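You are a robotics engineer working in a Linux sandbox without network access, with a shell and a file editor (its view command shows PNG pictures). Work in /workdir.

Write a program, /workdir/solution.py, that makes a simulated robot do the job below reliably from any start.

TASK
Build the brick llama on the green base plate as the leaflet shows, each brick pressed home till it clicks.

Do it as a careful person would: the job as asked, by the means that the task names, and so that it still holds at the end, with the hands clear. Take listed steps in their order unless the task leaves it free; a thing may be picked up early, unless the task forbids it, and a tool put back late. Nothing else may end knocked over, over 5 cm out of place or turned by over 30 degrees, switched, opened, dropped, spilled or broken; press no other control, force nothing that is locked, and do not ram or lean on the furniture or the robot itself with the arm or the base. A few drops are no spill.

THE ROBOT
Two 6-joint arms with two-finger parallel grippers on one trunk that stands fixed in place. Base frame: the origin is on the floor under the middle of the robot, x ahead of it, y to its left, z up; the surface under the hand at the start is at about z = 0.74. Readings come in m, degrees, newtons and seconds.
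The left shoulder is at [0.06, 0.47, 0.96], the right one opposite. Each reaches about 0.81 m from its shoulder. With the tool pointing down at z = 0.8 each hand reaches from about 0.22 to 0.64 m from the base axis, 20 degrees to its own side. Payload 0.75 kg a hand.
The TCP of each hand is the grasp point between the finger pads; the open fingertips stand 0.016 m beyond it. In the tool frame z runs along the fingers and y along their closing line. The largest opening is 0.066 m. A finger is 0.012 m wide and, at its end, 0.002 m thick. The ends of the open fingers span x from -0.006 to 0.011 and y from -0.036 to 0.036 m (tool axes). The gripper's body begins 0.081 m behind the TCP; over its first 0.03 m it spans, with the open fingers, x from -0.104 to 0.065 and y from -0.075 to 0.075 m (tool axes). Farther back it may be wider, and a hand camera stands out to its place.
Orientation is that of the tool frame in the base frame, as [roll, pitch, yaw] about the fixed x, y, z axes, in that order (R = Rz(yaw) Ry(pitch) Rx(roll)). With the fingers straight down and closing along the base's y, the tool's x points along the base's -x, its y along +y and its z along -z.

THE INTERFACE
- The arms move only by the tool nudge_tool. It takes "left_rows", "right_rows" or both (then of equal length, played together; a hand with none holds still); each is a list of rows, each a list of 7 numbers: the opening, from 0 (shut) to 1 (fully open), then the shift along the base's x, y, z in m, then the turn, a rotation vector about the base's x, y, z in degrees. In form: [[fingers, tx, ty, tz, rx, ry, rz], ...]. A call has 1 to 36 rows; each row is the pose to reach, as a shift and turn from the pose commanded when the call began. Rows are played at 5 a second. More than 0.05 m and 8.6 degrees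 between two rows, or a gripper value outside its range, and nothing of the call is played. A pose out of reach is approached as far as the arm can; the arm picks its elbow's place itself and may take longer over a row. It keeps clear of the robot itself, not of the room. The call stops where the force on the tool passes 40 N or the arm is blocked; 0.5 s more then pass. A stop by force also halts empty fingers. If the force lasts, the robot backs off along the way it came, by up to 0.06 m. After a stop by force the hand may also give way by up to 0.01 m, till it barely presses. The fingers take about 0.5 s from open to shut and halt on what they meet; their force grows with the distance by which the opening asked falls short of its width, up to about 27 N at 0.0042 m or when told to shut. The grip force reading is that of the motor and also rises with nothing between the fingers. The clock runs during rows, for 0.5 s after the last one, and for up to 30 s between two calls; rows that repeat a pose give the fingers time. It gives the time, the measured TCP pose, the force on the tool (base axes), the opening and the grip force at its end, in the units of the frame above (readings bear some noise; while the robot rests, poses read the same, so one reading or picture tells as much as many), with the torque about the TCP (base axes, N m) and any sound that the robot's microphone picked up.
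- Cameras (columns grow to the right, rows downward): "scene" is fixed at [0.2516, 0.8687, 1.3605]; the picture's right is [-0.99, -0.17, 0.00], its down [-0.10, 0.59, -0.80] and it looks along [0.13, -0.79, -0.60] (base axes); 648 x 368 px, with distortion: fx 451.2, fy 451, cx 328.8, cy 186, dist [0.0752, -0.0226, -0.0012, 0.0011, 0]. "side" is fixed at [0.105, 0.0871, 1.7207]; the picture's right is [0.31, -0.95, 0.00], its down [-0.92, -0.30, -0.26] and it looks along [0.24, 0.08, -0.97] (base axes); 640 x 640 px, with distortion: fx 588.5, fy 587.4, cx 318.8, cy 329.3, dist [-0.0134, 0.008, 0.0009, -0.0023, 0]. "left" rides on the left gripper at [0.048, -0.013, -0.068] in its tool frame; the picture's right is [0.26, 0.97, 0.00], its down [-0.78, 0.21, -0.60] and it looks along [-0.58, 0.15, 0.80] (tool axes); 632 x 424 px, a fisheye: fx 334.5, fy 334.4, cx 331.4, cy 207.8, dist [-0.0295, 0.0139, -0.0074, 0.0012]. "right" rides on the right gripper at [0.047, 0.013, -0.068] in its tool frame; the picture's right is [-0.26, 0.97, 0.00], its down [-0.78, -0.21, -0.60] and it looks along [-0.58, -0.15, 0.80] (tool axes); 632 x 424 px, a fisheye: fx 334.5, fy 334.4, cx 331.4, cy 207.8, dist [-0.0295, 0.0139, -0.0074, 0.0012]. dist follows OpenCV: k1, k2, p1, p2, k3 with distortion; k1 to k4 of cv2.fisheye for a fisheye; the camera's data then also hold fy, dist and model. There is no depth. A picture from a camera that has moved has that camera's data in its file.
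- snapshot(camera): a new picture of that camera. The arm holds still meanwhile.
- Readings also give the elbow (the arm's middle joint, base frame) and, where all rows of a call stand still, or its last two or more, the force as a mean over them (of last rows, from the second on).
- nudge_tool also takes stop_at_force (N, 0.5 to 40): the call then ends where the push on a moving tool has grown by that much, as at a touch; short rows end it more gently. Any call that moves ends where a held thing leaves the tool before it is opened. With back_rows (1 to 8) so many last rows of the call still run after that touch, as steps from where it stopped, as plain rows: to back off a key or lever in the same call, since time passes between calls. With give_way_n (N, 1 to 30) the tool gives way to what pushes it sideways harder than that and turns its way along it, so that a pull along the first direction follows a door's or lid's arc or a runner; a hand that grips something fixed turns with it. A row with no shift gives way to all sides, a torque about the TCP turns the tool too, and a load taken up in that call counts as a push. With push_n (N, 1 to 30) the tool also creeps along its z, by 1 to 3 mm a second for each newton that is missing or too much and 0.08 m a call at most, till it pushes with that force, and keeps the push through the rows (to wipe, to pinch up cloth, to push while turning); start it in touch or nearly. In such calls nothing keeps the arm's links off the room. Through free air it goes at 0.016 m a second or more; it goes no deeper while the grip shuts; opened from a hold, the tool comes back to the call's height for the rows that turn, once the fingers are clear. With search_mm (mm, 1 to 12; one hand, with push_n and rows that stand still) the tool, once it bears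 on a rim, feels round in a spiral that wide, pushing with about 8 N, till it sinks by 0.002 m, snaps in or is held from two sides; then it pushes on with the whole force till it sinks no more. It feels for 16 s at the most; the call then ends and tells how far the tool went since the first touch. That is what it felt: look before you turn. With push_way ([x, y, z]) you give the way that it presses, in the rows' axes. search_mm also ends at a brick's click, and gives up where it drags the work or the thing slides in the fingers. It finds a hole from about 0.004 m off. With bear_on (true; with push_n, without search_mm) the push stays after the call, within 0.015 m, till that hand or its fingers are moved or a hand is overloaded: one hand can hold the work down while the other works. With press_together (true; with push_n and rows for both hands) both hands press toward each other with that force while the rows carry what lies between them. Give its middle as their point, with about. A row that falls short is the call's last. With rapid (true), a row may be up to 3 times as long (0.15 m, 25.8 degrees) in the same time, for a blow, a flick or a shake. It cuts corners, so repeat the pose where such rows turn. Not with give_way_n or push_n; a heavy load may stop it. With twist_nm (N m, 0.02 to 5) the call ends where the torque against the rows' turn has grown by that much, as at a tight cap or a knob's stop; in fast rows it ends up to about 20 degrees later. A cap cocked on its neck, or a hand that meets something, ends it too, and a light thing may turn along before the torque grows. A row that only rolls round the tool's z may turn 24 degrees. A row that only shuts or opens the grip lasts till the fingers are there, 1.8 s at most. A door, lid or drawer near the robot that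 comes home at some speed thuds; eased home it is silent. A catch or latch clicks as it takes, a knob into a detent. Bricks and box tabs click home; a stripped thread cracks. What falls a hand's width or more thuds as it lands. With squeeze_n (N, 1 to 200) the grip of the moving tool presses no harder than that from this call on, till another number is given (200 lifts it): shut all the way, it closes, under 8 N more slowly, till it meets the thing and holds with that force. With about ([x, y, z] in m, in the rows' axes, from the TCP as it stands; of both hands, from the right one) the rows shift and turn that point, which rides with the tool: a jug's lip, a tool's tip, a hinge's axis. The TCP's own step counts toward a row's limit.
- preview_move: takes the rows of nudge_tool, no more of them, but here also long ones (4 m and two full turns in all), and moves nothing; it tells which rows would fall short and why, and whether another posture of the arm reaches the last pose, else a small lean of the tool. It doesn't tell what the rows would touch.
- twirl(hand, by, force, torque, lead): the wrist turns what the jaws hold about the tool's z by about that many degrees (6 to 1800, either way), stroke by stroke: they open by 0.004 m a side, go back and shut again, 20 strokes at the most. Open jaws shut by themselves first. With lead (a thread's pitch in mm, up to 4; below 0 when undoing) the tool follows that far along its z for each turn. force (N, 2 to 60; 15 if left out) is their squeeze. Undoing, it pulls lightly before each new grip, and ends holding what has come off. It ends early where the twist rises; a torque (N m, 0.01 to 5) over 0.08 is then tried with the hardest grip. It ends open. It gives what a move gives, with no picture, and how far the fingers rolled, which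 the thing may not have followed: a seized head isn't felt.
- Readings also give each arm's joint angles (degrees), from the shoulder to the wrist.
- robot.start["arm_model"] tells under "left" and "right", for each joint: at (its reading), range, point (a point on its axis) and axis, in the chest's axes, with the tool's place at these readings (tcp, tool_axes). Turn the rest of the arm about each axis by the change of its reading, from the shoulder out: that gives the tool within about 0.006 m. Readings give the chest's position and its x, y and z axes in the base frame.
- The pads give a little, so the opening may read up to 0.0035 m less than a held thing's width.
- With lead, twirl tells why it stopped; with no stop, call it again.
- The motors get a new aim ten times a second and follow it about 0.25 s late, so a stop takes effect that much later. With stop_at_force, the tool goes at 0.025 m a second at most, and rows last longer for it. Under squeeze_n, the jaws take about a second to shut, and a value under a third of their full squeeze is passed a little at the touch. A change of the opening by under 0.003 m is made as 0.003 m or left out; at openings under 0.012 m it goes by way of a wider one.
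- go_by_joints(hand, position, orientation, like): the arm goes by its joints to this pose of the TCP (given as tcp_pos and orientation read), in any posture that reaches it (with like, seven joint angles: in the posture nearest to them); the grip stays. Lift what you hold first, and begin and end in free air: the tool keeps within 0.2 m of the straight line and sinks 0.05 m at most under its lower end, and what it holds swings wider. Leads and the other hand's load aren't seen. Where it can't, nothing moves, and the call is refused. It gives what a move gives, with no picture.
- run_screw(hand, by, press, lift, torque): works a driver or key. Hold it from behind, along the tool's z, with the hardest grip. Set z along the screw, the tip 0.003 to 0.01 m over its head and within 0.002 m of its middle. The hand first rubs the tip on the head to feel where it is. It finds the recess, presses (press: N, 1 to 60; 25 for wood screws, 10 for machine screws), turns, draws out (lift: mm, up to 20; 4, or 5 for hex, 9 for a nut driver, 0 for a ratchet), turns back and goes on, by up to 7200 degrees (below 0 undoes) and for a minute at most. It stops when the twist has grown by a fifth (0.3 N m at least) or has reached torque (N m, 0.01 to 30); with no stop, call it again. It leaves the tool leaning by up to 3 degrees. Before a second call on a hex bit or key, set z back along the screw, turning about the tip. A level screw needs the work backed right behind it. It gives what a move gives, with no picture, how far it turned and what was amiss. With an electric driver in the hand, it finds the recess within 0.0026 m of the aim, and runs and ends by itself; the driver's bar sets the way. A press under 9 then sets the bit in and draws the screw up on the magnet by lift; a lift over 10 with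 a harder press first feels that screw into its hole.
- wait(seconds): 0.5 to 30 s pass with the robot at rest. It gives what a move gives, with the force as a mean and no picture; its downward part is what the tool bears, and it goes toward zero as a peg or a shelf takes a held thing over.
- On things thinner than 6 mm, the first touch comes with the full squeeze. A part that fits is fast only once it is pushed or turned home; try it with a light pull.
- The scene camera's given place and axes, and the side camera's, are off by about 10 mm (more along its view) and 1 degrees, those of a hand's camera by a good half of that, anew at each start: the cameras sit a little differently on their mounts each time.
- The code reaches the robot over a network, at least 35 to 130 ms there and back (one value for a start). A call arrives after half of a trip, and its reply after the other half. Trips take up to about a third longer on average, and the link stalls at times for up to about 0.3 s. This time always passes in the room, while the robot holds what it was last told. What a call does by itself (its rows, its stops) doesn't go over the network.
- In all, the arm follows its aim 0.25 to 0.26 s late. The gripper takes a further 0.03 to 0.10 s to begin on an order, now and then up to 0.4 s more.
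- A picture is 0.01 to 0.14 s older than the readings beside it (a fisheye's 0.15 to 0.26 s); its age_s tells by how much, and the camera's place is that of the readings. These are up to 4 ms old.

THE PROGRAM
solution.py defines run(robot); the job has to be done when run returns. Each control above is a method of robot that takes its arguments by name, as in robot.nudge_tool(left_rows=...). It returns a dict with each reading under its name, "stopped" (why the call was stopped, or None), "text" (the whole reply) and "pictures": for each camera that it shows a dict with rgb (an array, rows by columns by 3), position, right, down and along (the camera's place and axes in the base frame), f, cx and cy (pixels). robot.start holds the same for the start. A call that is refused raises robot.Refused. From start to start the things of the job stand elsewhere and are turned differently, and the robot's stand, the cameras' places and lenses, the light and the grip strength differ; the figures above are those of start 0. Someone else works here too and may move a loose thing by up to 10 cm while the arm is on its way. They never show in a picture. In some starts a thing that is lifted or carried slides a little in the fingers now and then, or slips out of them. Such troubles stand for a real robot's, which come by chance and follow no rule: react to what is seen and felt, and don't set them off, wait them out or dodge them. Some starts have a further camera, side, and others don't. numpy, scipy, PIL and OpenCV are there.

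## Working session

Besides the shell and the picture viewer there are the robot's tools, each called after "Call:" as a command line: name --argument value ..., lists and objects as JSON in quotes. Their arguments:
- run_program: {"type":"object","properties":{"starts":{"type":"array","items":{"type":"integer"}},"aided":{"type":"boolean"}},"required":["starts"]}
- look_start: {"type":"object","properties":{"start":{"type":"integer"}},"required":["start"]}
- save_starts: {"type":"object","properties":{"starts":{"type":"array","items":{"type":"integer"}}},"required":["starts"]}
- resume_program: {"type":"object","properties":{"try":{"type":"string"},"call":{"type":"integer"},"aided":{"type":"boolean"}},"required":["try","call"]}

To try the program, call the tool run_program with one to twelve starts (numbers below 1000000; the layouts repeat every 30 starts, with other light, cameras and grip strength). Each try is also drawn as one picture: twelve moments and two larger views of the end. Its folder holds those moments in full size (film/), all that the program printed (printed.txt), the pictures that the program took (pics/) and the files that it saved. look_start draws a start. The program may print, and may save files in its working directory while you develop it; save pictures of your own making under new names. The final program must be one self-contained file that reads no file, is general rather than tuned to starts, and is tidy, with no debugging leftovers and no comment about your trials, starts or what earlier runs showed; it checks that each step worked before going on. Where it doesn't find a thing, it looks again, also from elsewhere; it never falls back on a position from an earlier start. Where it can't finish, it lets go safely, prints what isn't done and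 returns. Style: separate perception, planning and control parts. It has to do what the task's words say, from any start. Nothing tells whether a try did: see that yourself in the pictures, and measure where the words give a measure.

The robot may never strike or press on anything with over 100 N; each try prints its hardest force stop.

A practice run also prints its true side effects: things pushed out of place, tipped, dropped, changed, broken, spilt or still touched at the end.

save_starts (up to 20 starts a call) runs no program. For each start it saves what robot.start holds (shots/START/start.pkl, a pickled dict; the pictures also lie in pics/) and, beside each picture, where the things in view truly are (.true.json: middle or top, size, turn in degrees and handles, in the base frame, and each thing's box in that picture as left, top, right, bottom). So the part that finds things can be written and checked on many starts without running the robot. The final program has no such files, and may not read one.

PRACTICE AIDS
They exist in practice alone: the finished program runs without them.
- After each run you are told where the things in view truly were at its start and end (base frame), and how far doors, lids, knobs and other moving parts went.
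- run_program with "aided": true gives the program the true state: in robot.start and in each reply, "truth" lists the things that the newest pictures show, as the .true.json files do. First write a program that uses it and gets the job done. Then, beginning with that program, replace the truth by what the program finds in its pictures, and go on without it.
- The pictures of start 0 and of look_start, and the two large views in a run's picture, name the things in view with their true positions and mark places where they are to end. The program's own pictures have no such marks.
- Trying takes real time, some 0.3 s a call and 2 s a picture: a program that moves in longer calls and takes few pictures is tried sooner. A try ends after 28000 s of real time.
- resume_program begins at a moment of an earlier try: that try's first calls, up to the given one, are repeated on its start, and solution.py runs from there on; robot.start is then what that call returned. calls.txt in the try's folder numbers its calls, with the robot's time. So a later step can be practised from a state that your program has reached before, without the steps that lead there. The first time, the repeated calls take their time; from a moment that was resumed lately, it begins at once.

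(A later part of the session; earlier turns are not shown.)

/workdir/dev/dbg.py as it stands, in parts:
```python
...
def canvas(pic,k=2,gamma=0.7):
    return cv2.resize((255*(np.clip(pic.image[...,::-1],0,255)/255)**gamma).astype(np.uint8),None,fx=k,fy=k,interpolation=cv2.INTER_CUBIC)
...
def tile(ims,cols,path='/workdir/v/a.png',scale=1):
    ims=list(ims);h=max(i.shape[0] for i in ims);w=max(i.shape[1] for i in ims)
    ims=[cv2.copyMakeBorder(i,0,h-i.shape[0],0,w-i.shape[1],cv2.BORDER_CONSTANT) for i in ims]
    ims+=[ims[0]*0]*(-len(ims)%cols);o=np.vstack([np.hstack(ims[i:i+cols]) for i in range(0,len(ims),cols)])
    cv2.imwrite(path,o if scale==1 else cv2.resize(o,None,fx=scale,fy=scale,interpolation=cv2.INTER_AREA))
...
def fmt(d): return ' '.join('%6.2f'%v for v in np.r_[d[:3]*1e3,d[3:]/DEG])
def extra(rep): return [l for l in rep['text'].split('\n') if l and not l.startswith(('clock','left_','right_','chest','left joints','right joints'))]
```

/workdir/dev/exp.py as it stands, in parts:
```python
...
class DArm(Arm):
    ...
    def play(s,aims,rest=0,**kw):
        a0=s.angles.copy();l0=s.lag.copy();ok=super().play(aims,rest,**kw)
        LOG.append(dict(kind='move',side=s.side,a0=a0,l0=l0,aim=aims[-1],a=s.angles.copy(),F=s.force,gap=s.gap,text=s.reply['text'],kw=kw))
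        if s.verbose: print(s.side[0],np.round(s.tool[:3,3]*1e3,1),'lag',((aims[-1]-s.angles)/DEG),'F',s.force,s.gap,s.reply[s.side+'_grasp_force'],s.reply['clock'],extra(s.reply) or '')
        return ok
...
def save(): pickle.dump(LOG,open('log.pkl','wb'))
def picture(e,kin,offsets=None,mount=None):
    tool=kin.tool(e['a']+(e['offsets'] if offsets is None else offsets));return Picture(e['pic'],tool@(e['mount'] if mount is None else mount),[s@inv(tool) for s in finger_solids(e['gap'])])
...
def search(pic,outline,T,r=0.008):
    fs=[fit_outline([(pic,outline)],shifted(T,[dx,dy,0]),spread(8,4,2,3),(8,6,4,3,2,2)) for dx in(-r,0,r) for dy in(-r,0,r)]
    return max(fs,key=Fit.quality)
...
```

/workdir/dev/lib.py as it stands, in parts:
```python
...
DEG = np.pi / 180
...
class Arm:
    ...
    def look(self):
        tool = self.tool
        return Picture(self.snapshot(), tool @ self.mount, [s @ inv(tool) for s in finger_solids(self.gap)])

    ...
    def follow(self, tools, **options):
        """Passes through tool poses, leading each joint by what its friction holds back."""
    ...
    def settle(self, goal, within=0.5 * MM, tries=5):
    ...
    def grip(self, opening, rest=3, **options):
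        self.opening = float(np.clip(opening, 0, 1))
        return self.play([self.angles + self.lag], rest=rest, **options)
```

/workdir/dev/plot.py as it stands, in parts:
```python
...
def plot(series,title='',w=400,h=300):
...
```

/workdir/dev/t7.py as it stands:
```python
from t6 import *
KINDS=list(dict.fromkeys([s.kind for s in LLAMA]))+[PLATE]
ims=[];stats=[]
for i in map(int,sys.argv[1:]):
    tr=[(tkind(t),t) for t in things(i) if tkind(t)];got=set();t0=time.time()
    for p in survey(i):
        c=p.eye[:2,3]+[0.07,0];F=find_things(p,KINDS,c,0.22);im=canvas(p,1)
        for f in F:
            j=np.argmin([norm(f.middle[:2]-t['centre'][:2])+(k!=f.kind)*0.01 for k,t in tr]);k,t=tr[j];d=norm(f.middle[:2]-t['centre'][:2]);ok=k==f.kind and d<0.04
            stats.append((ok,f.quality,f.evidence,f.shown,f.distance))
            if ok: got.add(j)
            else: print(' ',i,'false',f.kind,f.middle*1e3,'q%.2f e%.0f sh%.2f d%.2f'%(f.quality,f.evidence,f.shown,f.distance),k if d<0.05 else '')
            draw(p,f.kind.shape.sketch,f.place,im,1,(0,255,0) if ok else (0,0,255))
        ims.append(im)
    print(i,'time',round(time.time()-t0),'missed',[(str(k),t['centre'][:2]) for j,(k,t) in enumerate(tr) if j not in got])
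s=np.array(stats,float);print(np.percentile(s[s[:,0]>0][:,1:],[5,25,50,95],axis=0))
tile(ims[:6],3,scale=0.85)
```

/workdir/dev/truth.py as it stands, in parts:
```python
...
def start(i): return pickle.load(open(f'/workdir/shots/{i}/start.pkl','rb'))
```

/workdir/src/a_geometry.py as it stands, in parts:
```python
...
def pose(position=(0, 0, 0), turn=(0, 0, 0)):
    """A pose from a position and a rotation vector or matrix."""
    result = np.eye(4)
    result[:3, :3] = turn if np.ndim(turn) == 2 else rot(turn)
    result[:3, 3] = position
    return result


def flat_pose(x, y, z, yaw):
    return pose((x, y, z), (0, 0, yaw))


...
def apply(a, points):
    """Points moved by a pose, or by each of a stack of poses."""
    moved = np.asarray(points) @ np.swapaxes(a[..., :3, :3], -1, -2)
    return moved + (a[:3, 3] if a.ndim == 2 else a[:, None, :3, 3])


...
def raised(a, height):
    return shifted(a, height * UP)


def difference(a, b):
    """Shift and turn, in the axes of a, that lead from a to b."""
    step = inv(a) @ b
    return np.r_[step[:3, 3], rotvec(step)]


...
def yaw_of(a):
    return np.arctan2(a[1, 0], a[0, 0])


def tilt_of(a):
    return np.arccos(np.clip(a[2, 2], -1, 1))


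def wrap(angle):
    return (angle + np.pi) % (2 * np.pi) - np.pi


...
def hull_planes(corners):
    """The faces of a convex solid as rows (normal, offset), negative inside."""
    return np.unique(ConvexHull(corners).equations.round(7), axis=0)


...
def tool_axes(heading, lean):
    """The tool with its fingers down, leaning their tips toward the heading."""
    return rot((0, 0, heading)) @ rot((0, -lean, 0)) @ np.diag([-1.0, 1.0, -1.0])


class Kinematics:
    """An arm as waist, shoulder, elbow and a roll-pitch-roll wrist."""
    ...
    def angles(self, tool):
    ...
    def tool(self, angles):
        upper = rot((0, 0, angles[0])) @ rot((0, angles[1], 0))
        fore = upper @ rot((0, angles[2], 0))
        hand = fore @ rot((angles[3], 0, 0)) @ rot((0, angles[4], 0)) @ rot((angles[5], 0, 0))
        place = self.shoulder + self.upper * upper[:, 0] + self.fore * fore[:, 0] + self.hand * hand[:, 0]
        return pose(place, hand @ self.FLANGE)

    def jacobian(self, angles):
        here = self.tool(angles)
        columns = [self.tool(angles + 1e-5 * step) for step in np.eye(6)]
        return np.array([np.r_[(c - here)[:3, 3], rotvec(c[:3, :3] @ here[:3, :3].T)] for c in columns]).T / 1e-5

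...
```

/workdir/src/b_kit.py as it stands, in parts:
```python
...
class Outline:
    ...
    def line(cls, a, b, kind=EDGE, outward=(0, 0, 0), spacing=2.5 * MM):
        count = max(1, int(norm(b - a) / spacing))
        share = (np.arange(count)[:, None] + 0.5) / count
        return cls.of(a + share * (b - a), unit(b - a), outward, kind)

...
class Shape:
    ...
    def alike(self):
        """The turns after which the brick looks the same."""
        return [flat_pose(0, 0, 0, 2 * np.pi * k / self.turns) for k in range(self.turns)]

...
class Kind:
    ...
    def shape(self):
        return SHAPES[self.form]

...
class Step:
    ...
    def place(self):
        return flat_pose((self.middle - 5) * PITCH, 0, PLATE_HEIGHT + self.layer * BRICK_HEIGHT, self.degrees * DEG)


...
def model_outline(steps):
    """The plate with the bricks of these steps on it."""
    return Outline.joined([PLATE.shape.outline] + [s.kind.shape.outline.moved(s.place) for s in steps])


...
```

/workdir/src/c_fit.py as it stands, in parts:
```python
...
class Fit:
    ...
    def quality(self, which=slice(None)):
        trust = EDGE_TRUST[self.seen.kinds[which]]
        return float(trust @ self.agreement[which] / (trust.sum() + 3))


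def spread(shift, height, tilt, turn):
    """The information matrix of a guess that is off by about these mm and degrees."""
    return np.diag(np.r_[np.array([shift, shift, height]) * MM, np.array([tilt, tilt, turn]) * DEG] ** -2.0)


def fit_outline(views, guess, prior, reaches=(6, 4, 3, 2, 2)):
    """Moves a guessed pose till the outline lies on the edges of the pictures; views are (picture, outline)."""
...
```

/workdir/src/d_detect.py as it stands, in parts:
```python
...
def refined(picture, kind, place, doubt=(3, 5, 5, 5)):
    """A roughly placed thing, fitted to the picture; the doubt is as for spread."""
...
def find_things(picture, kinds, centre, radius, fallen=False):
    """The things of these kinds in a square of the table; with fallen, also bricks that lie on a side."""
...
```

Call:
run_program --starts '[0]'

```text
start 0: the program ran to its end; ended at 69 s after 43 calls; force stops 0; side effects: none; picture: runs/010_start0/film.png
truly, at the start (base frame, m): green base plate middle [0.509, 0.143, 0.751], turned 171.0 degrees; brown two-by-two brick middle [0.399, 0.068, 0.758], turned -172.0 degrees; brown two-by-two brick middle [0.36, 0.121, 0.758], turned 7.0 degrees; white two-by-two brick middle [0.282, -0.053, 0.758], turned 20.0 degrees; white two-by-two brick middle [0.461, -0.059, 0.758], turned -169.0 degrees; white two-by-six brick middle [0.484, 0.274, 0.758], turned 88.0 degrees; white two-by-two sloped brick middle [0.341, 0.238, 0.758], turned -89.0 degrees; red two-by-two brick middle [0.568, 0.225, 0.758], turned -22.0 degrees; white two-by-three brick middle [0.566, -0.081, 0.758], turned 69.0 degrees; yellow round brick middle [0.287, 0.06, 0.758], turned -114.0 degrees; pink two-by-two brick middle [0.331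, 0.294, 0.758], turned 152.0 degrees; white two-by-two brick middle [0.431, 0.406, 0.756], turned 171.0 degrees; beige two-by-three brick middle [0.567, 0.008, 0.758], turned 119.0 degrees; white two-by-two sloped brick middle [0.273, 0.419, 0.752], turned 176.0 degrees; brown one-by-two brick middle [0.413, 0.325, 0.758], turned -163.0 degrees; folded teal t-shirt middle [0.455, -0.24, 0.771], turned -89.0 degrees
truly, at the end (base frame, m): green base plate middle [0.509, 0.143, 0.751], turned 171.0 degrees; brown two-by-two brick middle [0.399, 0.068, 0.758], turned -172.0 degrees; brown two-by-two brick middle [0.36, 0.121, 0.758], turned 7.0 degrees; white two-by-two brick middle [0.282, -0.053, 0.758], turned 20.0 degrees; white two-by-two brick middle [0.461, -0.059, 0.758], turned -169.0 degrees; white two-by-six brick middle [0.484, 0.274, 0.758], turned 88.0 degrees; white two-by-two sloped brick middle [0.341, 0.238, 0.758], turned -89.0 degrees; red two-by-two brick middle [0.568, 0.225, 0.758], turned -22.0 degrees; white two-by-three brick middle [0.566, -0.081, 0.758], turned 69.0 degrees; yellow round brick middle [0.287, 0.06, 0.758], turned -114.0 degrees; pink two-by-two brick middle [0.331, 0.294, 0.758], turned 152.0 degrees; white two-by-two brick middle [0.431, 0.406, 0.756], turned 171.0 degrees; beige two-by-three brick middle [0.567, 0.008, 0.758], turned 119.0 degrees; white two-by-two sloped brick middle [0.273, 0.419, 0.752], turned 176.0 degrees; brown one-by-two brick middle [0.413, 0.325, 0.758], turned -163.0 degrees; blue play board middle [0.565, 0.15, 0.743], turned -90.0 degrees
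.08 -0.1 ] F [ 5.9 -3.6 -2.2] 0.0197 0.1 35.2 
l [399.4 181.6 774.1] lag [ 0.12  1.64 -0.97 -0.41 -0.06 -0.06] F [-2.2  1.8  1.9] 0.0197 0.0 37.3 
3 l [399.5 181.8 771.3] lag [ 0.09  1.67 -0.99 -0.42 -0.07 -0.07] F [-1.4  0.4  2.6] 0.0197 0.0 38.7 
5 l [399.2 181.8 769. ] lag [ 0.13  1.59 -0.9  -0.45 -0.22 -0.  ] F [-2.1  2.5  2.2] 0.0197 0.0 40.0 
7 l [399.6 181.6 767.1] lag [ 0.11  1.6  -0.91 -0.44 -0.08 -0.02] F [-1.7  1.2  1.2] 0.0197 0.0 41.5 
9 l [399.9 181.5 765.5] lag [ 0.09  1.61 -0.83 -0.44 -0.18 -0.03] F [-1.6  0.6  1.7] 0.0197 0.0 42.9 
11 l [399.9 181.7 762.6] lag [ 0.07  1.52 -0.87 -0.46 -0.04 -0.03] F [-1.6  0.8  2.4] 0.0197 0.1 44.2 
13 l [400.1 181.5 762.3] lag [ 0.04  1.73 -0.85 -0.35 -0.21 -0.13] F [-2.8  2.   8.5] 0.0198 0.6 45.6 
15 l [400.2 181.4 762.3] lag [ 0.07  2.   -0.88 -0.44 -0.37 -0.04] F [-1.8  1.4 12.5] 0.02 1.6 47.0 
17 l [400.2 181.3 762.3] lag [ 0.08  2.25 -0.87 -0.44 -0.63 -0.04] F [-4.2  2.6 15.3] 0.0203 1.5 48.4 
19 l [400.3 181.2 762.3] lag [ 0.08  2.49 -0.83 -0.43 -0.91 -0.04] F [-6.4  5.1 17.9] 0.0205 2.0 49.7 
21 l [400.4 181.  762.2] lag [ 0.06  2.74 -0.84 -0.33 -1.08 -0.14] F [-7.6  6.2 22. ] 0.0206 2.4 51.1 
23 l [400.5 180.8 762.1] lag [ 0.1   3.   -0.87 -0.41 -1.24 -0.03] F [-8.6  6.7 28.5] 0.0211 3.9 52.5 
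20 l [400.5 180.9 762.2] lag [ 0.09  2.63 -0.88 -0.42 -0.86 -0.04] F [-9.6  6.5 24.3] 0.021 3.3 53.9 
16 l [400.4 181.1 762.2] lag [ 0.05  2.1  -0.84 -0.33 -0.44 -0.04] F [-8.2  5.3 16. ] 0.0205 1.7 55.2 
12 l [400.4 181.3 762.2] lag [ 0.06  1.57 -0.82 -0.44 -0.    0.05] F [-4.9  2.8  8.1] 0.02 0.9 56.6 
8 l [399.8 182.  762.6] lag [ 0.03  1.13 -0.87 -0.37  0.27 -0.04] F [-2.4  2.6  1.2] 0.0197 0.1 58.0 
4 l [398.7 183.7 762.3] lag [-0.05  0.55 -0.81 -0.36  0.15 -0.12] F [-1.   0.2 -1.2] 0.0197 0.0 59.4 
0 l [397.6 184.5 762.4] lag [-0.05  0.08 -0.89 -0.31  0.34 -0.17] F [-0.3  0.4 -1.7] 0.0197 0.1 60.7 
-4 l [396.7 185.4 762.9] lag [ 0.01 -0.38 -0.87 -0.56  0.37  0.05] F [ 1.5 -0.5 -2.3] 0.0197 0.0 62.1 
-8 l [395.7 186.1 763.8] lag [ 0.01 -0.77 -0.9  -0.5   0.43  0.1 ] F [ 1.7 -1.  -4.4] 0.0197 0.0 63.5 
-12 l [395.  186.7 766.9] lag [-0.01 -0.83 -1.   -0.43  0.38  0.01] F [ 0.5 -0.2 -3.9] 0.0197 0.0 64.8 
-16 l [395.9 186.2 772.4] lag [ 0.   -0.6  -1.06 -0.55  0.5   0.1 ] F [ 1.8 -1.6 -4.4] 0.0197 0.0 66.2 
l [399.1 180.3 824.6] lag [ 0.08 -1.14 -0.27 -0.23  0.03  0.37] F [ 0.3  0.3 -3.6] 0.0197 0.1 67.1 
l [399.6 179.5 826.7] lag [ 0.1  -0.97 -0.08 -0.2  -0.18  0.36] F [ 1.5 -1.5 -2.8] 0.0659 0.0 68.9
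```

```bash
cd /workdir; head -24 runs/010_start0/printed.txt | cut -c1-200
```

```text
mount   2.51  -4.80   2.02  -0.22   0.06  -0.16 0.8827594040421968
plate 0.7837521560008307  -1.74  -1.32   0.82  -1.48   0.97  -2.63
plate 0.8081666097685458  -3.38  -2.85   1.89  -1.81   1.18  -2.41
plate 0.8130329841908629  -0.08  -0.91  -0.41  -1.63   0.65  -2.60
plate 0.7907364369830546  -0.38  -1.11   0.50  -1.70   0.81  -2.87
plate 0.7635009974191654  -1.54  -2.46   0.44  -1.44   0.83  -2.40
cal [-0.    0.27 -0.52 -1.98  0.46 -1.1 ]  -0.17   0.69   0.90  -0.19  -0.13  -0.07 [2.01 6.5  0.01] rms [0.28 0.29 0.33 0.42 0.32 0.12]
l [445.7 156.3 895.3] lag [-0.07  0.47  0.32  0.48 -0.43  0.04] F [-7.3  5.  -1.3] 0.0197 0.0 33.6 
l [395.5 181.9 799.1] lag [ 0.13 -0.75 -0.42 -0.07 -0.08 -0.1 ] F [ 5.9 -3.6 -2.2] 0.0197 0.1 35.2 
l [399.4 181.6 774.1] lag [ 0.12  1.64 -0.97 -0.41 -0.06 -0.06] F [-2.2  1.8  1.9] 0.0197 0.0 37.3 
3 l [399.5 181.8 771.3] lag [ 0.09  1.67 -0.99 -0.42 -0.07 -0.07] F [-1.4  0.4  2.6] 0.0197 0.0 38.7 
5 l [399.2 181.8 769. ] lag [ 0.13  1.59 -0.9  -0.45 -0.22 -0.  ] F [-2.1  2.5  2.2] 0.0197 0.0 40.0 
7 l [399.6 181.6 767.1] lag [ 0.11  1.6  -0.91 -0.44 -0.08 -0.02] F [-1.7  1.2  1.2] 0.0197 0.0 41.5 
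9 l [399.9 181.5 765.5] lag [ 0.09  1.61 -0.83 -0.44 -0.18 -0.03] F [-1.6  0.6  1.7] 0.0197 0.0 42.9 
11 l [399.9 181.7 762.6] lag [ 0.07  1.52 -0.87 -0.46 -0.04 -0.03] F [-1.6  0.8  2.4] 0.0197 0.1 44.2 
13 l [400.1 181.5 762.3] lag [ 0.04  1.73 -0.85 -0.35 -0.21 -0.13] F [-2.8  2.   8.5] 0.0198 0.6 45.6 
15 l [400.2 181.4 762.3] lag [ 0.07  2.   -0.88 -0.44 -0.37 -0.04] F [-1.8  1.4 12.5] 0.02 1.6 47.0 
17 l [400.2 181.3 762.3] lag [ 0.08  2.25 -0.87 -0.44 -0.63 -0.04] F [-4.2  2.6 15.3] 0.0203 1.5 48.4 
19 l [400.3 181.2 762.3] lag [ 0.08  2.49 -0.83 -0.43 -0.91 -0.04] F [-6.4  5.1 17.9] 0.0205 2.0 49.7 
21 l [400.4 181.  762.2] lag [ 0.06  2.74 -0.84 -0.33 -1.08 -0.14] F [-7.6  6.2 22. ] 0.0206 2.4 51.1 
23 l [400.5 180.8 762.1] lag [ 0.1   3.   -0.87 -0.41 -1.24 -0.03] F [-8.6  6.7 28.5] 0.0211 3.9 52.5 
20 l [400.5 180.9 762.2] lag [ 0.09  2.63 -0.88 -0.42 -0.86 -0.04] F [-9.6  6.5 24.3] 0.021 3.3 53.9 
16 l [400.4 181.1 762.2] lag [ 0.05  2.1  -0.84 -0.33 -0.44 -0.04] F [-8.2  5.3 16. ] 0.0205 1.7 55.2 
12 l [400.4 181.3 762.2] lag [ 0.06  1.57 -0.82 -0.44 -0.    0.05] F [-4.9  2.8  8.1] 0.02 0.9 56.6 
```

```bash
cd /workdir
cat >> dev/exp.py <<'EOF'
def quick(robot):
    A=DArm(robot,'left');A.offsets,A.mount,plate=pickle.load(open('/workdir/dev/cal0.pkl','rb'));return A,plate
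def grasp_pose(yaw_q,lean=0,along=0,lift=0.0065):
    R=tool_axes(yaw_q*90*DEG,lean*DEG);return pose(np.array([0,0,lift])+rot([0,0,yaw_q*90*DEG])@[along,0,0]-R@[0.004,0,0.016],R)
def level(T,z=None): return flat_pose(T[0,3],T[1,3],T[2,3] if z is None else z,yaw_of(T))
def pick(A,kind,B,G,**kw):
    A.opening=0.8;A.follow(A.line(raised(B@G,0.06)),rest=1);A.tag='pick'
    pic=A.look();f=find_things(pic,[kind],B[:3,3],0.06)[0];B=min([f.place@a for a in kind.shape.alike()],key=lambda p:abs(wrap(yaw_of(p)-yaw_of(B))));print('brick',f.quality,B[:3,3]*1e3,tilt_of(B)/DEG)
    B=level(B,BOARD_Z);A.follow(A.line(raised(B@G,0.028),0.01),rest=1);A.settle(raised(B@G,0.025),1*MM,2);A.follow(A.line(B@G,0.006),rest=1);A.settle(B@G,1*MM,2)
    A.look();A.grip(0,4,**kw);A.look();A.follow(A.line(raised(A.tool,0.05),0.015),rest=1);A.tag='held';pic=A.look()
    f=refined(pic,kind,A.tool@inv(G),(2,2,4,3));print('held',f.quality,fmt(difference(A.tool@inv(G),f.place)));return inv(A.tool)@f.place
def measure(A,kind,H,plate,steps,step):
    pic=A.look();f=refined(pic,kind,A.tool@H,(1,1,2,2));H=inv(A.tool)@f.place;pic.blockers.append(hull_planes(apply(f.place,np.r_[kind.shape.corners,kind.shape.corners+STUD_HEIGHT*UP])))
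    g=fit_outline([(pic,model_outline(steps))],plate,spread(2,2,1,1),(8,5,3,2,2));tgt=min([g.place@step.place@a for a in kind.shape.alike()],key=lambda p:abs(wrap(yaw_of(p)-yaw_of(f.place))))
    print('  q %.2f %.2f rel'%(f.quality,g.quality()),fmt(difference(tgt,f.place)),'| plate',fmt(difference(plate,g.place)));return H,g.place,tgt
EOF
cat > solution.py <<'EOF'
import sys; sys.path.insert(0,'/workdir/dev')
from exp import *
def run(robot):
    try: main(robot)
    finally: save()
def main(robot):
    A,plate=quick(robot);step=LLAMA[1];kind=step.kind
    H=pick(A,kind,flat_pose(0.362,0.127,0.746,7*DEG),grasp_pose(0))
    tgt=plate@step.place@flat_pose(0,0,0,np.pi);A.tag='place'
    A.follow(A.line(raised(tgt,0.035)@inv(H)),rest=1);H,plate,tgt=measure(A,kind,H,plate,[],step)
    A.follow(A.line(raised(tgt,0.012)@inv(H),0.006),rest=1);H,plate,tgt=measure(A,kind,H,plate,[],step)
    A.settle(raised(tgt,0.007)@inv(H),0.7*MM);H,plate,tgt=measure(A,kind,H,plate,[],step)
    T=A.tool;g0=A.kinematics.angles(T);aim0=A.angles+A.lag
    A.follow(A.line(raised(T,-0.002),0.001),rest=1);T=A.tool;g0=A.kinematics.angles(T);aim0=A.angles+A.lag
    for k in range(2,22,2):
        print(k,end=' ');A.play([aim0+A.kinematics.angles(raised(T,-k*MM))-g0],rest=2);measure(A,kind,H,plate,[],step)
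        if abs(A.force[2])>28 or extra(A.reply): break
    A.play([aim0+A.kinematics.angles(raised(T,-5*MM))-g0],rest=2)
    A.grip(0.8);A.follow(A.line(raised(A.tool,0.05),0.01));A.look()
EOF
```

```text
(no output)
```

Call:
run_program --starts '[0]'

```text
start 0: the program ran to its end; ended at 40 s after 48 calls; force stops 0; side effects: none; picture: runs/011_start0/film.png
truly, at the start (base frame, m): green base plate middle [0.509, 0.143, 0.751], turned 171.0 degrees; brown two-by-two brick middle [0.399, 0.068, 0.758], turned -172.0 degrees; brown two-by-two brick middle [0.36, 0.121, 0.758], turned 7.0 degrees; white two-by-two brick middle [0.282, -0.053, 0.758], turned 20.0 degrees; white two-by-two brick middle [0.461, -0.059, 0.758], turned -169.0 degrees; white two-by-six brick middle [0.484, 0.274, 0.758], turned 88.0 degrees; white two-by-two sloped brick middle [0.341, 0.238, 0.758], turned -89.0 degrees; red two-by-two brick middle [0.568, 0.225, 0.758], turned -22.0 degrees; white two-by-three brick middle [0.566, -0.081, 0.758], turned 69.0 degrees; yellow round brick middle [0.287, 0.06, 0.758], turned -114.0 degrees; pink two-by-two brick middle [0.331, 0.294, 0.758], turned 152.0 degrees; white two-by-two brick middle [0.431, 0.406, 0.756], turned 171.0 degrees; beige two-by-three brick middle [0.567, 0.008, 0.758], turned 119.0 degrees; white two-by-two sloped brick middle [0.273, 0.419, 0.752], turned 176.0 degrees; brown one-by-two brick middle [0.413, 0.325, 0.758], turned -163.0 degrees; folded teal t-shirt middle [0.455, -0.24, 0.771], turned -89.0 degrees
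truly, at the end (base frame, m): green base plate middle [0.508, 0.143, 0.751], turned 171.0 degrees; brown two-by-two brick middle [0.399, 0.068, 0.758], turned -172.0 degrees; brown two-by-two brick middle [0.498, 0.142, 0.768], turned -10.0 degrees; white two-by-two brick middle [0.282, -0.053, 0.758], turned 20.0 degrees; white two-by-two brick middle [0.461, -0.059, 0.758], turned -169.0 degrees; white two-by-six brick middle [0.484, 0.274, 0.758], turned 88.0 degrees; white two-by-two sloped brick middle [0.341, 0.238, 0.758], turned -89.0 degrees; red two-by-two brick middle [0.568, 0.225, 0.758], turned -22.0 degrees; white two-by-three brick middle [0.566, -0.081, 0.758], turned 69.0 degrees; yellow round brick middle [0.287, 0.06, 0.758], turned -114.0 degrees; pink two-by-two brick middle [0.331, 0.294, 0.758], turned 152.0 degrees; white two-by-two brick middle [0.431, 0.406, 0.756], turned 171.0 degrees; beige two-by-three brick middle [0.567, 0.008, 0.758], turned 119.0 degrees; white two-by-two sloped brick middle [0.273, 0.419, 0.752], turned 176.0 degrees; brown one-by-two brick middle [0.413, 0.325, 0.758], turned -163.0 degrees; blue play board middle [0.565, 0.15, 0.743], turned -90.0 degrees
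13  1.32  0.14  0.04 -0.05 -0.04] F [ 2.6 -2.2  1.3] 0.0309 27.3 23.2 
2 l [497.4 137.1 779.4] lag [ 0.1   1.52  0.1   0.14 -0.17 -0.11] F [-0.4  0.   0.9] 0.0309 26.9 24.4 
  q 0.61 0.66 rel   3.78  -2.15   7.54  -0.57  -0.37  -0.39 | plate   0.26   0.03   0.07  -0.07  -0.02   0.08
4 l [498.3 136.7 778.9] lag [ 0.1   1.68  0.08  0.1  -0.   -0.09] F [ 1.2 -2.6  2.4] 0.0309 27.2 25.6 
  q 0.62 0.67 rel   4.90  -2.60   6.95  -0.36  -0.68  -0.34 | plate   0.26  -0.11   0.04   0.03  -0.04   0.09
6 l [498.7 136.9 778. ] lag [ 0.07  1.81  0.04  0.05 -0.01 -0.09] F [0.1 0.3 1.9] 0.0309 27.6 26.9 
  q 0.59 0.66 rel   5.22  -2.76   6.23  -0.57  -0.84  -0.36 | plate   0.19  -0.53  -0.02  -0.07  -0.04   0.07
8 l [499.3 136.5 776.8] lag [ 0.06  1.85  0.12  0.1   0.   -0.12] F [-0.8 -0.2  5.4] 0.0309 26.9 28.1 
  q 0.62 0.65 rel   5.53  -2.89   4.61  -0.45  -0.76  -0.36 | plate  -0.08  -0.29   0.22   0.12  -0.06   0.07
10 l [499.3 136.5 776.8] lag [ 0.06  2.05  0.14  0.1  -0.21 -0.11] F [-1.7  0.5  8.9] 0.0309 26.8 29.4 
  q 0.61 0.66 rel   5.59  -2.90   4.71  -0.63  -0.98  -0.39 | plate  -0.08  -0.29   0.20   0.04  -0.07   0.07
12 l [499.4 136.4 776.7] lag [ 0.07  2.29  0.08  0.05 -0.29 -0.07] F [-2.7  1.3 10. ] 0.0309 27.4 30.6 
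  q 0.61 0.65 rel   5.54  -2.92   4.74  -0.53  -0.73  -0.31 | plate  -0.23  -0.25   0.07   0.06   0.07   0.05
14 l [499.8 136.2 776.7] lag [ 0.08  2.46  0.14 -0.   -0.44 -0.03] F [-3.3  2.5 10.6] 0.0309 27.4 31.9 
  q 0.58 0.65 rel   5.90  -3.07   4.70  -0.65  -0.68  -0.39 | plate  -0.35  -0.31   0.10  -0.06   0.06   0.05
16 l [499.9 136.1 776.4] lag [ 0.05  2.64  0.14  0.1  -0.57 -0.1 ] F [-6.3  4.3 12.3] 0.0309 27.1 33.1 
  q 0.59 0.66 rel   6.12  -3.16   4.58  -0.71  -0.38  -0.38 | plate  -0.13  -0.27  -0.04   0.06  -0.07   0.06
18 l [500.8 135.3 776.5] lag [ 0.07  2.83  0.19  0.06 -0.5  -0.05] F [-6.2  3.1 15. ] 0.0309 27.1 34.4 
  q 0.60 0.65 rel   7.00  -3.64   4.56  -0.71  -0.42  -0.41 | plate  -0.40  -0.06   0.04   0.15  -0.00   0.06
20 l [501.1 135.1 776.5] lag [ 0.09  3.03  0.21  0.01 -0.63 -0.01] F [-6.8  4.5 15.4] 0.0309 26.8 35.6 
  q 0.58 0.66 rel   7.22  -3.72   4.73  -0.93  -0.49  -0.46 | plate  -0.58  -0.02  -0.06  -0.04   0.08   0.03
l [499.9 136.3 776.6] lag [ 0.06  1.54  0.08  0.02  0.55 -0.19] F [0.4 0.4 2.7] 0.0309 26.6 36.9 
l [497.8 137.5 776. ] lag [ 0.08  1.42  0.21  0.03 -0.23 -0.17] F [-6.4  4.3  1.4] 0.053 0.0 38.5 
l [500.2 135.5 824. ] lag [ 0.07 -2.    0.87  0.23 -0.28 -0.38] F [ 0.5  0.8 -3.3] 0.053 0.1 40.2
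```

```bash
cd /workdir; head -32 runs/011_start0/printed.txt | cut -c1-200
```

```text
l [363.  131.9 824. ] lag [-0.11  1.12 -1.51 -0.18  0.23 -0.04] F [-2.3  3.1  1.1] 0.053 0.0 2.6 
brick 0.7720392650569262 [358.33 116.29 744.91] 0.23205143412416915
l [363.1 115.8 796. ] lag [-0.13  1.1  -0.56 -0.17  0.41  0.11] F [-2.1  4.   2.6] 0.053 0.0 4.2 
l [361.9 115.  794.3] lag [ 0.08  1.23 -0.51 -0.23  0.45  0.36] F [-2.   2.5  1.8] 0.053 0.1 5.2 
l [362.1 115.9 793.4] lag [ 0.18  1.15 -0.57 -0.04  0.48 -0.02] F [-2.8  4.3  0.3] 0.053 0.0 6.2 
l [361.1 119.9 767.1] lag [ 0.11  1.22 -0.14 -0.29 -0.04 -0.11] F [ 0.3 -0.8  2.3] 0.053 0.0 7.9 
l [360.9 119.4 766.4] lag [ 0.09  0.97 -0.7  -0.32 -0.09 -0.1 ] F [-4.8  4.9  1.5] 0.053 0.0 8.9 
l [361.3 116.6 767.3] lag [-0.11 -1.34 -0.26  0.1  -0.47 -0.02] F [-0.2  0.  -2.7] 0.053 0.0 9.8 
l [362.2 115.1 768.3] lag [-0.06 -1.14 -0.4   0.05  0.12  0.06] F [ 3.  -2.4 -1.4] 0.0309 26.6 11.7 
l [361.6 114.2 815.7] lag [ 0.05 -1.59 -0.14  0.09  0.03  0.09] F [ 0.3 -0.3 -4. ] 0.0309 27.7 13.5 
held 0.33439151383254395  -0.27   0.31   2.46   2.51  -0.27   0.03
l [494.1 138.2 806.4] lag [-0.1   1.02 -0.54  0.97  0.4  -0.2 ] F [-8.5  4.9  0.4] 0.0309 26.8 15.3 
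  q 0.63 0.68 rel  -1.12  -1.81  34.64  -1.76   0.16   0.27 | plate  -0.50   0.15  -0.21  -0.11   0.11  -0.11
l [496.8 139.7 783.9] lag [-0.36  0.74  0.28  0.43 -0.76 -0.46] F [-7.1  6.4  1.6] 0.0309 27.2 17.0 
  q 0.65 0.67 rel   0.73   0.56  12.35  -0.11   0.27  -0.01 | plate  -0.42  -0.19  -0.11  -0.07  -0.03   0.14
l [496.8 138.7 778.6] lag [-0.1   1.19  0.27  0.04  0.38 -0.05] F [ 2.  -0.8  1.8] 0.0309 26.6 18.1 
l [496.8 138.9 777.7] lag [ 0.16  0.79 -0.02 -0.27  0.02 -0.06] F [-7.3  5.1  1.2] 0.0309 27.1 19.0 
l [495.3 139.2 776.3] lag [ 0.16 -1.35  0.47 -0.08 -0.07  0.07] F [ 3.9 -2.7 -2.4] 0.0309 26.9 20.0 
l [494.8 139.7 775.7] lag [ 0.17 -1.36  0.34 -0.13  0.22  0.4 ] F [ 8.7 -6.3 -3.3] 0.0309 26.7 21.0 
l [496.5 137.6 779.6] lag [ 0.16 -1.31  0.17  0.08 -0.24 -0.3 ] F [ 0.9 -1.2 -3. ] 0.0309 26.4 21.9 
  q 0.62 0.65 rel   2.48  -1.75   7.75  -0.16  -0.05  -0.39 | plate   1.58  -0.28   0.28  -0.08   0.00  -0.00
l [497.4 137.1 779.7] lag [ 0.13  1.32  0.14  0.04 -0.05 -0.04] F [ 2.6 -2.2  1.3] 0.0309 27.3 23.2 
2 l [497.4 137.1 779.4] lag [ 0.1   1.52  0.1   0.14 -0.17 -0.11] F [-0.4  0.   0.9] 0.0309 26.9 24.4 
  q 0.61 0.66 rel   3.78  -2.15   7.54  -0.57  -0.37  -0.39 | plate   0.26   0.03   0.07  -0.07  -0.02   0.08
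4 l [498.3 136.7 778.9] lag [ 0.1   1.68  0.08  0.1  -0.   -0.09] F [ 1.2 -2.6  2.4] 0.0309 27.2 25.6 
  q 0.62 0.67 rel   4.90  -2.60   6.95  -0.36  -0.68  -0.34 | plate   0.26  -0.11   0.04   0.03  -0.04   0.09
6 l [498.7 136.9 778. ] lag [ 0.07  1.81  0.04  0.05 -0.01 -0.09] F [0.1 0.3 1.9] 0.0309 27.6 26.9 
  q 0.59 0.66 rel   5.22  -2.76   6.23  -0.57  -0.84  -0.36 | plate   0.19  -0.53  -0.02  -0.07  -0.04   0.07
8 l [499.3 136.5 776.8] lag [ 0.06  1.85  0.12  0.1   0.   -0.12] F [-0.8 -0.2  5.4] 0.0309 26.9 28.1 
  q 0.62 0.65 rel   5.53  -2.89   4.61  -0.45  -0.76  -0.36 | plate  -0.08  -0.29   0.22   0.12  -0.06   0.07
10 l [499.3 136.5 776.8] lag [ 0.06  2.05  0.14  0.1  -0.21 -0.11] F [-1.7  0.5  8.9] 0.0309 26.8 29.4 
  q 0.61 0.66 rel   5.59  -2.90   4.71  -0.63  -0.98  -0.39 | plate  -0.08  -0.29   0.20   0.04  -0.07   0.07
```

```bash
cd /workdir/dev; cat > t8.py <<'EOF'
from dbg import *; from plot import *; from truth import *; import re
kin=Kinematics(start(0),'left')
def tq(e):
    M=eval(re.search(r'left_wrist_torque: (\[.*?\])',e['text']).group(1));return kin.jacobian(e['a']).T@np.r_[e['F'],M]
S=[]
for run,a,b in(('010',-24,-2),('011',-14,-2)):
    L=[e for e in pickle.load(open(f'/workdir/runs/{run}_start0/log.pkl','rb')) if e['kind']=='move'][a:b]
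    S.append((np.array([e['aim']-e['a'] for e in L])/DEG,-np.array([tq(e) for e in L]),np.array([e['a'] for e in L])/DEG))
ims=[plot([(l[:,j],t[:,j]) for l,t,a in S],'J%d torque vs lag'%(j+1),520,330) for j in range(6)]
ims+=[plot([(l[:,j],a[:,j]-a[0,j]) for l,t,a in S],'J%d angle vs lag'%(j+1),520,330) for j in(1,2,4)]
tile(ims,3)
print(L[-1]['text'])
EOF
python3 t8.py
```

```text
clock: 36.9
left_tcp_pos: [0.5032, 0.1416, 0.7766]
left_orientation: [-179.2, 1.4, 167.8]
left_ft_force: [0.4, 0.4, 2.7]
left_mean force: [-0.16, 0.76, 5.63]
left_wrist_torque: [-0.09, -0.23, 0.0]
left_finger_gap: 0.0309
left_grasp_force: 26.6
left_joint angles: [36.5, 51.8, 0.0, 62.4, 0.2, 64.3, 24.1]
left_elbow: [0.279, 0.308, 1.0991]
right_tcp_pos: [0.3515, -0.0405, 1.0126]
right_orientation: [-179.2, -0.6, -179.9]
right_ft_force: [-0.7, -0.5, -0.4]
right_mean force: [-0.25, -0.25, 0.09]
right_wrist_torque: [-0.01, 0.02, 0.0]
right_finger_gap: 0.0659
right_grasp_force: 0.0
right_joint angles: [55.8, 36.4, 0.0, 44.8, 0.1, 99.8, 55.7]
right_elbow: [0.1869, -0.2829, 1.1662]
left joints allow a turn about the tool's z of: [200.0, -150.0]
chest position: [-0.0, 0.0001, 0.9598]
chest axes: [[1.0, 0.0, 0.0], [0.0, 1.0, 0.0], [0.0, 0.0, 1.0]]
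```

View /workdir/v/a.png

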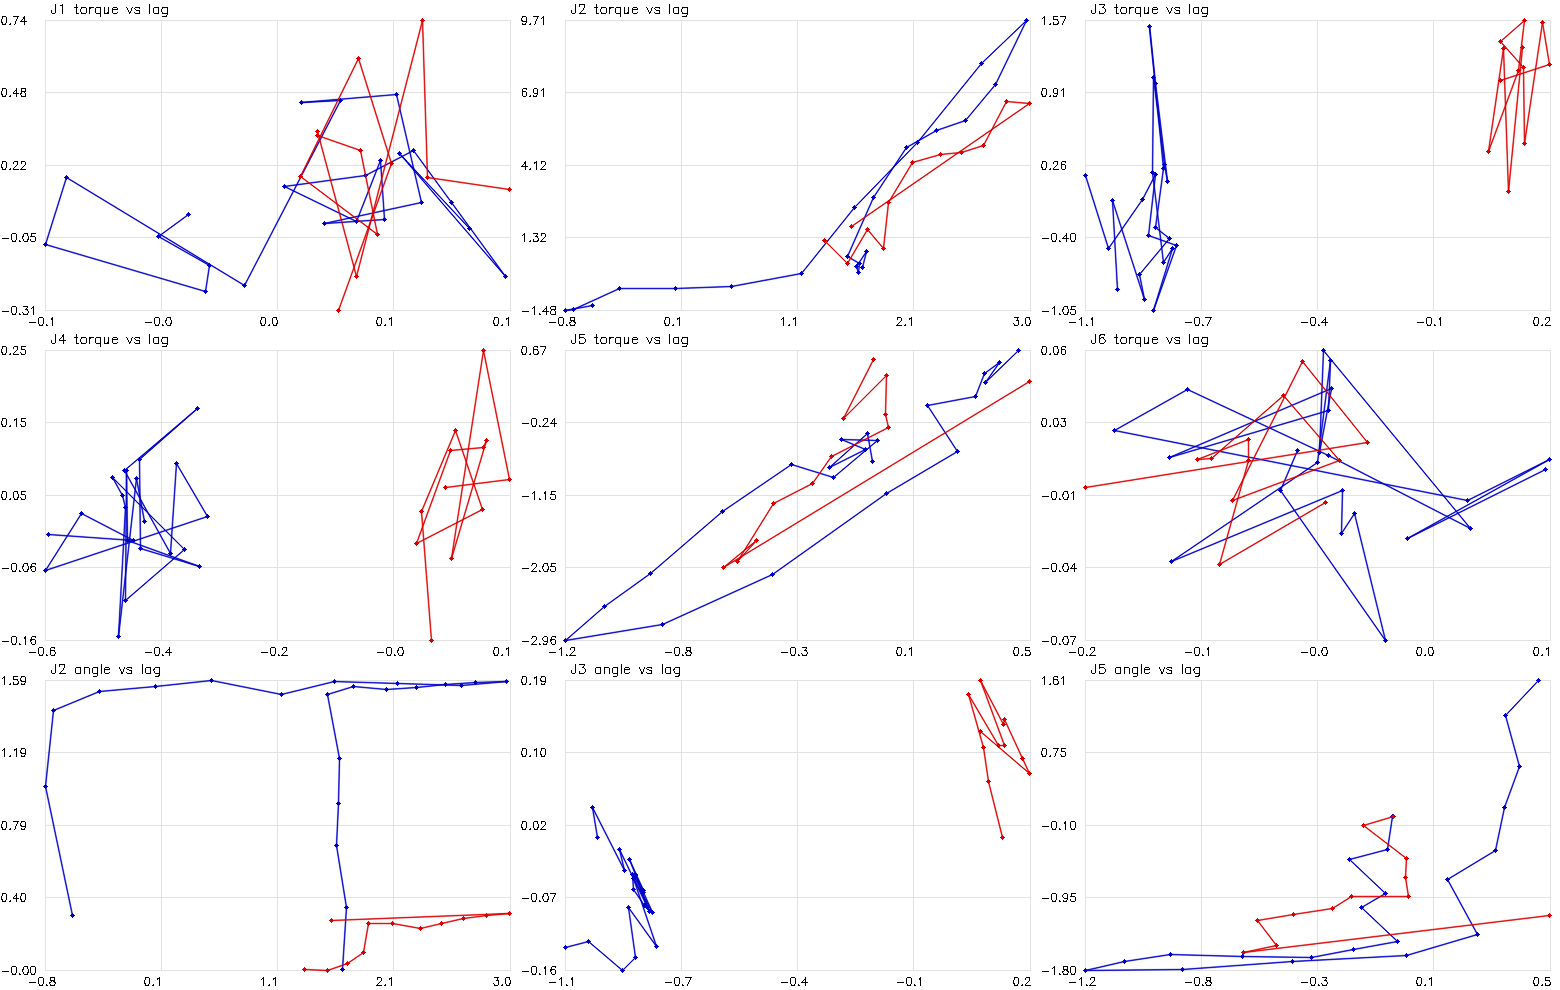

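```bash
cd /workdir
cat > solution.py <<'EOF'
import sys; sys.path.insert(0,'/workdir/dev')
from exp import *
def run(robot):
    try: main(robot)
    finally: save()
def main(robot):
    A,plate=quick(robot);A.verbose=False
    for step,B in((LLAMA[1],flat_pose(0.362,0.127,0.746,7*DEG)),(LLAMA[0],flat_pose(0.399,0.068,0.746,8*DEG))):
        kind=step.kind;A.verbose=False
        H=pick(A,kind,B,grasp_pose(0));A.verbose=True
        tgt=plate@step.place@flat_pose(0,0,0,np.pi);A.tag='place';done=[LLAMA[1]] if step is LLAMA[0] else []
        A.follow(A.line(raised(tgt,0.04)@inv(H)),rest=1);H,plate,tgt=measure(A,kind,H,plate,done,step)
        A.follow(A.line(raised(tgt,0.02)@inv(H),0.004),rest=1);H,plate,tgt=measure(A,kind,H,plate,done,step)
        A.follow(A.line(raised(tgt,0.005)@inv(H),0.003),rest=1);H,plate,tgt=measure(A,kind,H,plate,done,step)
        A.play([A.angles+A.lag],rest=4,push_n=22,search_mm=4,push_way=[0,0,-1]);measure(A,kind,H,plate,done,step)
        A.lag=A.SLOP*np.array([0,1,0,0,0,0]);A.grip(0.8);A.follow(A.line(raised(A.tool,0.06),0.01));A.look()
EOF
```

```text
(no output)
```

Call:
run_program --starts '[0]'

```text
start 0: the program ran to its end; ended at 68 s after 48 calls; force stops 0; side effects: none; picture: runs/012_start0/film.png
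truly, at the start (base frame, m): green base plate middle [0.509, 0.143, 0.751], turned 171.0 degrees; brown two-by-two brick middle [0.399, 0.068, 0.758], turned -172.0 degrees; brown two-by-two brick middle [0.36, 0.121, 0.758], turned 7.0 degrees; white two-by-two brick middle [0.282, -0.053, 0.758], turned 20.0 degrees; white two-by-two brick middle [0.461, -0.059, 0.758], turned -169.0 degrees; white two-by-six brick middle [0.484, 0.274, 0.758], turned 88.0 degrees; white two-by-two sloped brick middle [0.341, 0.238, 0.758], turned -89.0 degrees; red two-by-two brick middle [0.568, 0.225, 0.758], turned -22.0 degrees; white two-by-three brick middle [0.566, -0.081, 0.758], turned 69.0 degrees; yellow round brick middle [0.287, 0.06, 0.758], turned -114.0 degrees; pink two-by-two brick middle [0.331, 0.294, 0.758], turned 152.0 degrees; white two-by-two brick middle [0.431, 0.406, 0.756], turned 171.0 degrees; beige two-by-three brick middle [0.567, 0.008, 0.758], turned 119.0 degrees; white two-by-two sloped brick middle [0.273, 0.419, 0.752], turned 176.0 degrees; brown one-by-two brick middle [0.413, 0.325, 0.758], turned -163.0 degrees; folded teal t-shirt middle [0.455, -0.24, 0.771], turned -89.0 degrees
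truly, at the end (base frame, m): green base plate middle [0.508, 0.153, 0.751], turned 173.0 degrees; brown two-by-two brick middle [0.555, 0.139, 0.768], turned 173.0 degrees; brown two-by-two brick middle [0.492, 0.155, 0.764], turned -7.0 degrees; white two-by-two brick middle [0.282, -0.053, 0.758], turned 20.0 degrees; white two-by-two brick middle [0.461, -0.059, 0.758], turned -169.0 degrees; white two-by-six brick middle [0.484, 0.274, 0.758], turned 88.0 degrees; white two-by-two sloped brick middle [0.341, 0.238, 0.758], turned -89.0 degrees; red two-by-two brick middle [0.568, 0.225, 0.758], turned -22.0 degrees; white two-by-three brick middle [0.566, -0.081, 0.758], turned 69.0 degrees; yellow round brick middle [0.287, 0.06, 0.758], turned -114.0 degrees; pink two-by-two brick middle [0.331, 0.294, 0.758], turned 152.0 degrees; white two-by-two brick middle [0.431, 0.406, 0.756], turned 171.0 degrees; beige two-by-three brick middle [0.567, 0.008, 0.758], turned 119.0 degrees; white two-by-two sloped brick middle [0.273, 0.419, 0.752], turned 176.0 degrees; brown one-by-two brick middle [0.413, 0.325, 0.758], turned -163.0 degrees; blue play board middle [0.565, 0.15, 0.743], turned -90.0 degrees
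.67 rel   0.89   0.41  19.73  -0.33   0.18   0.01 | plate   0.71  -0.03  -0.43  -0.03  -0.01   0.02
l [495.  140.5 777.3] lag [-0.28  0.82  0.95  0.25 -0.91 -0.43] F [ 2.8  0.3 12.7] 0.0307 26.6 19.1 
  q 0.59 0.65 rel  -0.89   1.08   4.86   0.38   0.29  -0.17 | plate  -0.40  -0.06  -0.03   0.16  -0.07   0.04
l [495.1 139.3 772.8] lag [-0.16  0.83 -0.04  0.16  0.91 -0.16] F [-2.4  1.4  0.6] 0.0309 27.3 23.7 ['the left tool went since the first touch: [0.0006, -0.0012, -0.0048]', 'heard: click', 'stopped in row 5 (left hand): it sank and bears again, or is held from two sides; the commanded pose is now the measured one']
  q 0.59 0.67 rel   0.32  -0.05   0.00  -0.06  -0.43   0.00 | plate   0.69  -0.10   0.43  -0.01  -0.08   0.07
l [494.4 138.6 772.9] lag [ 0.11  0.97  0.27 -0.01 -0.37  0.11] F [-4.   3.1 -0.7] 0.053 0.1 25.4 
l [498.9 135.3 835.3] lag [ 0.08 -1.62  1.01  0.   -0.03 -0.09] F [-0.6  0.2 -4.1] 0.053 0.0 27.3 
brick 0.7399199299529001 [395.64  63.67 744.8 ] 0.8603131211780326
held 0.35114407736827224  -0.46   0.05   0.69   0.63  -0.33  -0.18
l [558.5 125.1 823.3] lag [-0.16  5.15 -6.88  1.39  3.91  0.23] F [-2.   2.   0.3] 0.0306 26.7 41.7 
  q 0.64 0.13 rel   1.40  -4.93  49.88  -2.01  -0.68  -0.70 | plate   0.53  -0.58  -0.89   0.22   0.01   0.86
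l [555.1 129.1 804.9] lag [-0.36  2.51 -1.1   1.41 -1.28 -1.01] F [ 3.1 -1.6  1.5] 0.0306 26.8 43.0 ['left hand out of reach, approached as far as the arm can: row 3 (row 3: joint 2 at its end (1 is at the shoulder); short by 0.004 m and 1.0 degrees)']
  q 0.62 0.19 rel  -4.34  -1.93  31.36  -1.54   0.49  -1.92 | plate  -0.59  -0.08   0.73  -0.37  -0.50   1.10
l [558.3 132.2 782.9] lag [ -0.21   7.38 -12.27   0.06   6.11  -0.07] F [ 2.4 -1.4  2.4] 0.0306 28.0 45.6 
  q 0.53 0.16 rel  -0.64   1.93   9.14  -0.89  -1.83   0.09 | plate   0.54   0.31   1.07  -0.53  -1.14   0.24
l [557.3 131.4 778.2] lag [ -0.01  10.35 -19.15  -0.22  11.22   0.23] F [12.6 -8.2 12. ] 0.0306 26.3 62.9 ['left hand out of reach, approached as far as the arm can: row 5 (row 5: joint 2 at its end (1 is at the shoulder); short by 0.0 m and 0.0 degrees)', 'the left tool went since the first touch: [0.0002, -0.0012, -0.0001]']
  q 0.53 0.11 rel  -1.88   0.90   4.63  -0.92  -1.82   0.24 | plate  -0.80  -0.05  -0.39   0.31   0.40  -0.13
l [557.2 131.6 782.2] lag [-0.02  1.34  0.29  0.05 -0.62 -0.05] F [-3.3  1.3  0.3] 0.0525 0.2 65.5 
l [551.5 131.6 820.3] lag [ 0.26 -0.7  -1.05  0.14  0.55  0.61] F [-5.9  4.3 -1. ] 0.0525 0.0 67.5
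```

```bash
cd /workdir; head -8 runs/012_start0/printed.txt | cut -c1-300
```

```text
brick 0.7720392650569262 [358.33 116.29 744.91] 0.23205143412416915
held 0.34074583954342536  -0.39   0.26   1.75   2.22   0.15   0.11
l [494.  138.3 811.9] lag [-0.02  0.9  -0.36  0.68  0.19 -0.13] F [-8.   4.9  0.6] 0.0309 26.7 15.3 
  q 0.62 0.69 rel  -1.51  -1.60  38.74  -1.71   0.21   0.10 | plate  -0.88  -0.02   0.42  -0.29   0.15  -0.12
l [496.1 139.6 792.4] lag [-0.31  0.99 -0.41  0.51 -0.12 -0.41] F [-5.7  5.6  1.6] 0.0307 26.8 17.2 
  q 0.60 0.67 rel   0.89   0.41  19.73  -0.33   0.18   0.01 | plate   0.71  -0.03  -0.43  -0.03  -0.01   0.02
l [495.  140.5 777.3] lag [-0.28  0.82  0.95  0.25 -0.91 -0.43] F [ 2.8  0.3 12.7] 0.0307 26.6 19.1 
  q 0.59 0.65 rel  -0.89   1.08   4.86   0.38   0.29  -0.17 | plate  -0.40  -0.06  -0.03   0.16  -0.07   0.04
```

```bash
cd /workdir/dev; cat > t9.py <<'EOF'
from exp import *; from truth import *
kin=Kinematics(start(0),'left');L=[e for e in pickle.load(open('/workdir/runs/012_start0/log.pkl','rb')) if e['kind']=='pic']
off,m,plate=pickle.load(open('cal0.pkl','rb'));ims=[]
for k,e in enumerate(L):
    p=picture(e,kin);f=find_things(p,[PLATE],plate[:3,3],0.12);print(k,e['tag'],[(t.place[:3,3]*1e3,round(t.quality,2)) for t in f])
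    if k in(1,2,3,6,7,8,9,13,14): ims.append(canvas(p,1))
tile(ims,3,scale=0.85)
EOF
python3 t9.py
```

```text
0 pick [(array([507.9 , 136.37, 746.1 ]), 0.65)]
1 pick [(array([514.07, 135.7 , 746.27]), 0.37)]
2 pick []
3 held []
4 place []
5 place []
6 place []
7 place []
8 place [(array([508.08, 145.7 , 748.28]), np.float64(0.59))]
9 pick [(array([509.46, 146.74, 745.22]), np.float64(0.46))]
10 pick []
11 pick [(array([526.2 , 145.02, 745.83]), np.float64(0.47))]
12 held [(array([509.91, 147.01, 745.23]), np.float64(0.6))]
13 place [(array([491.77, 148.26, 745.98]), np.float64(0.43))]
14 place []
15 place []
16 place []
17 place []
```

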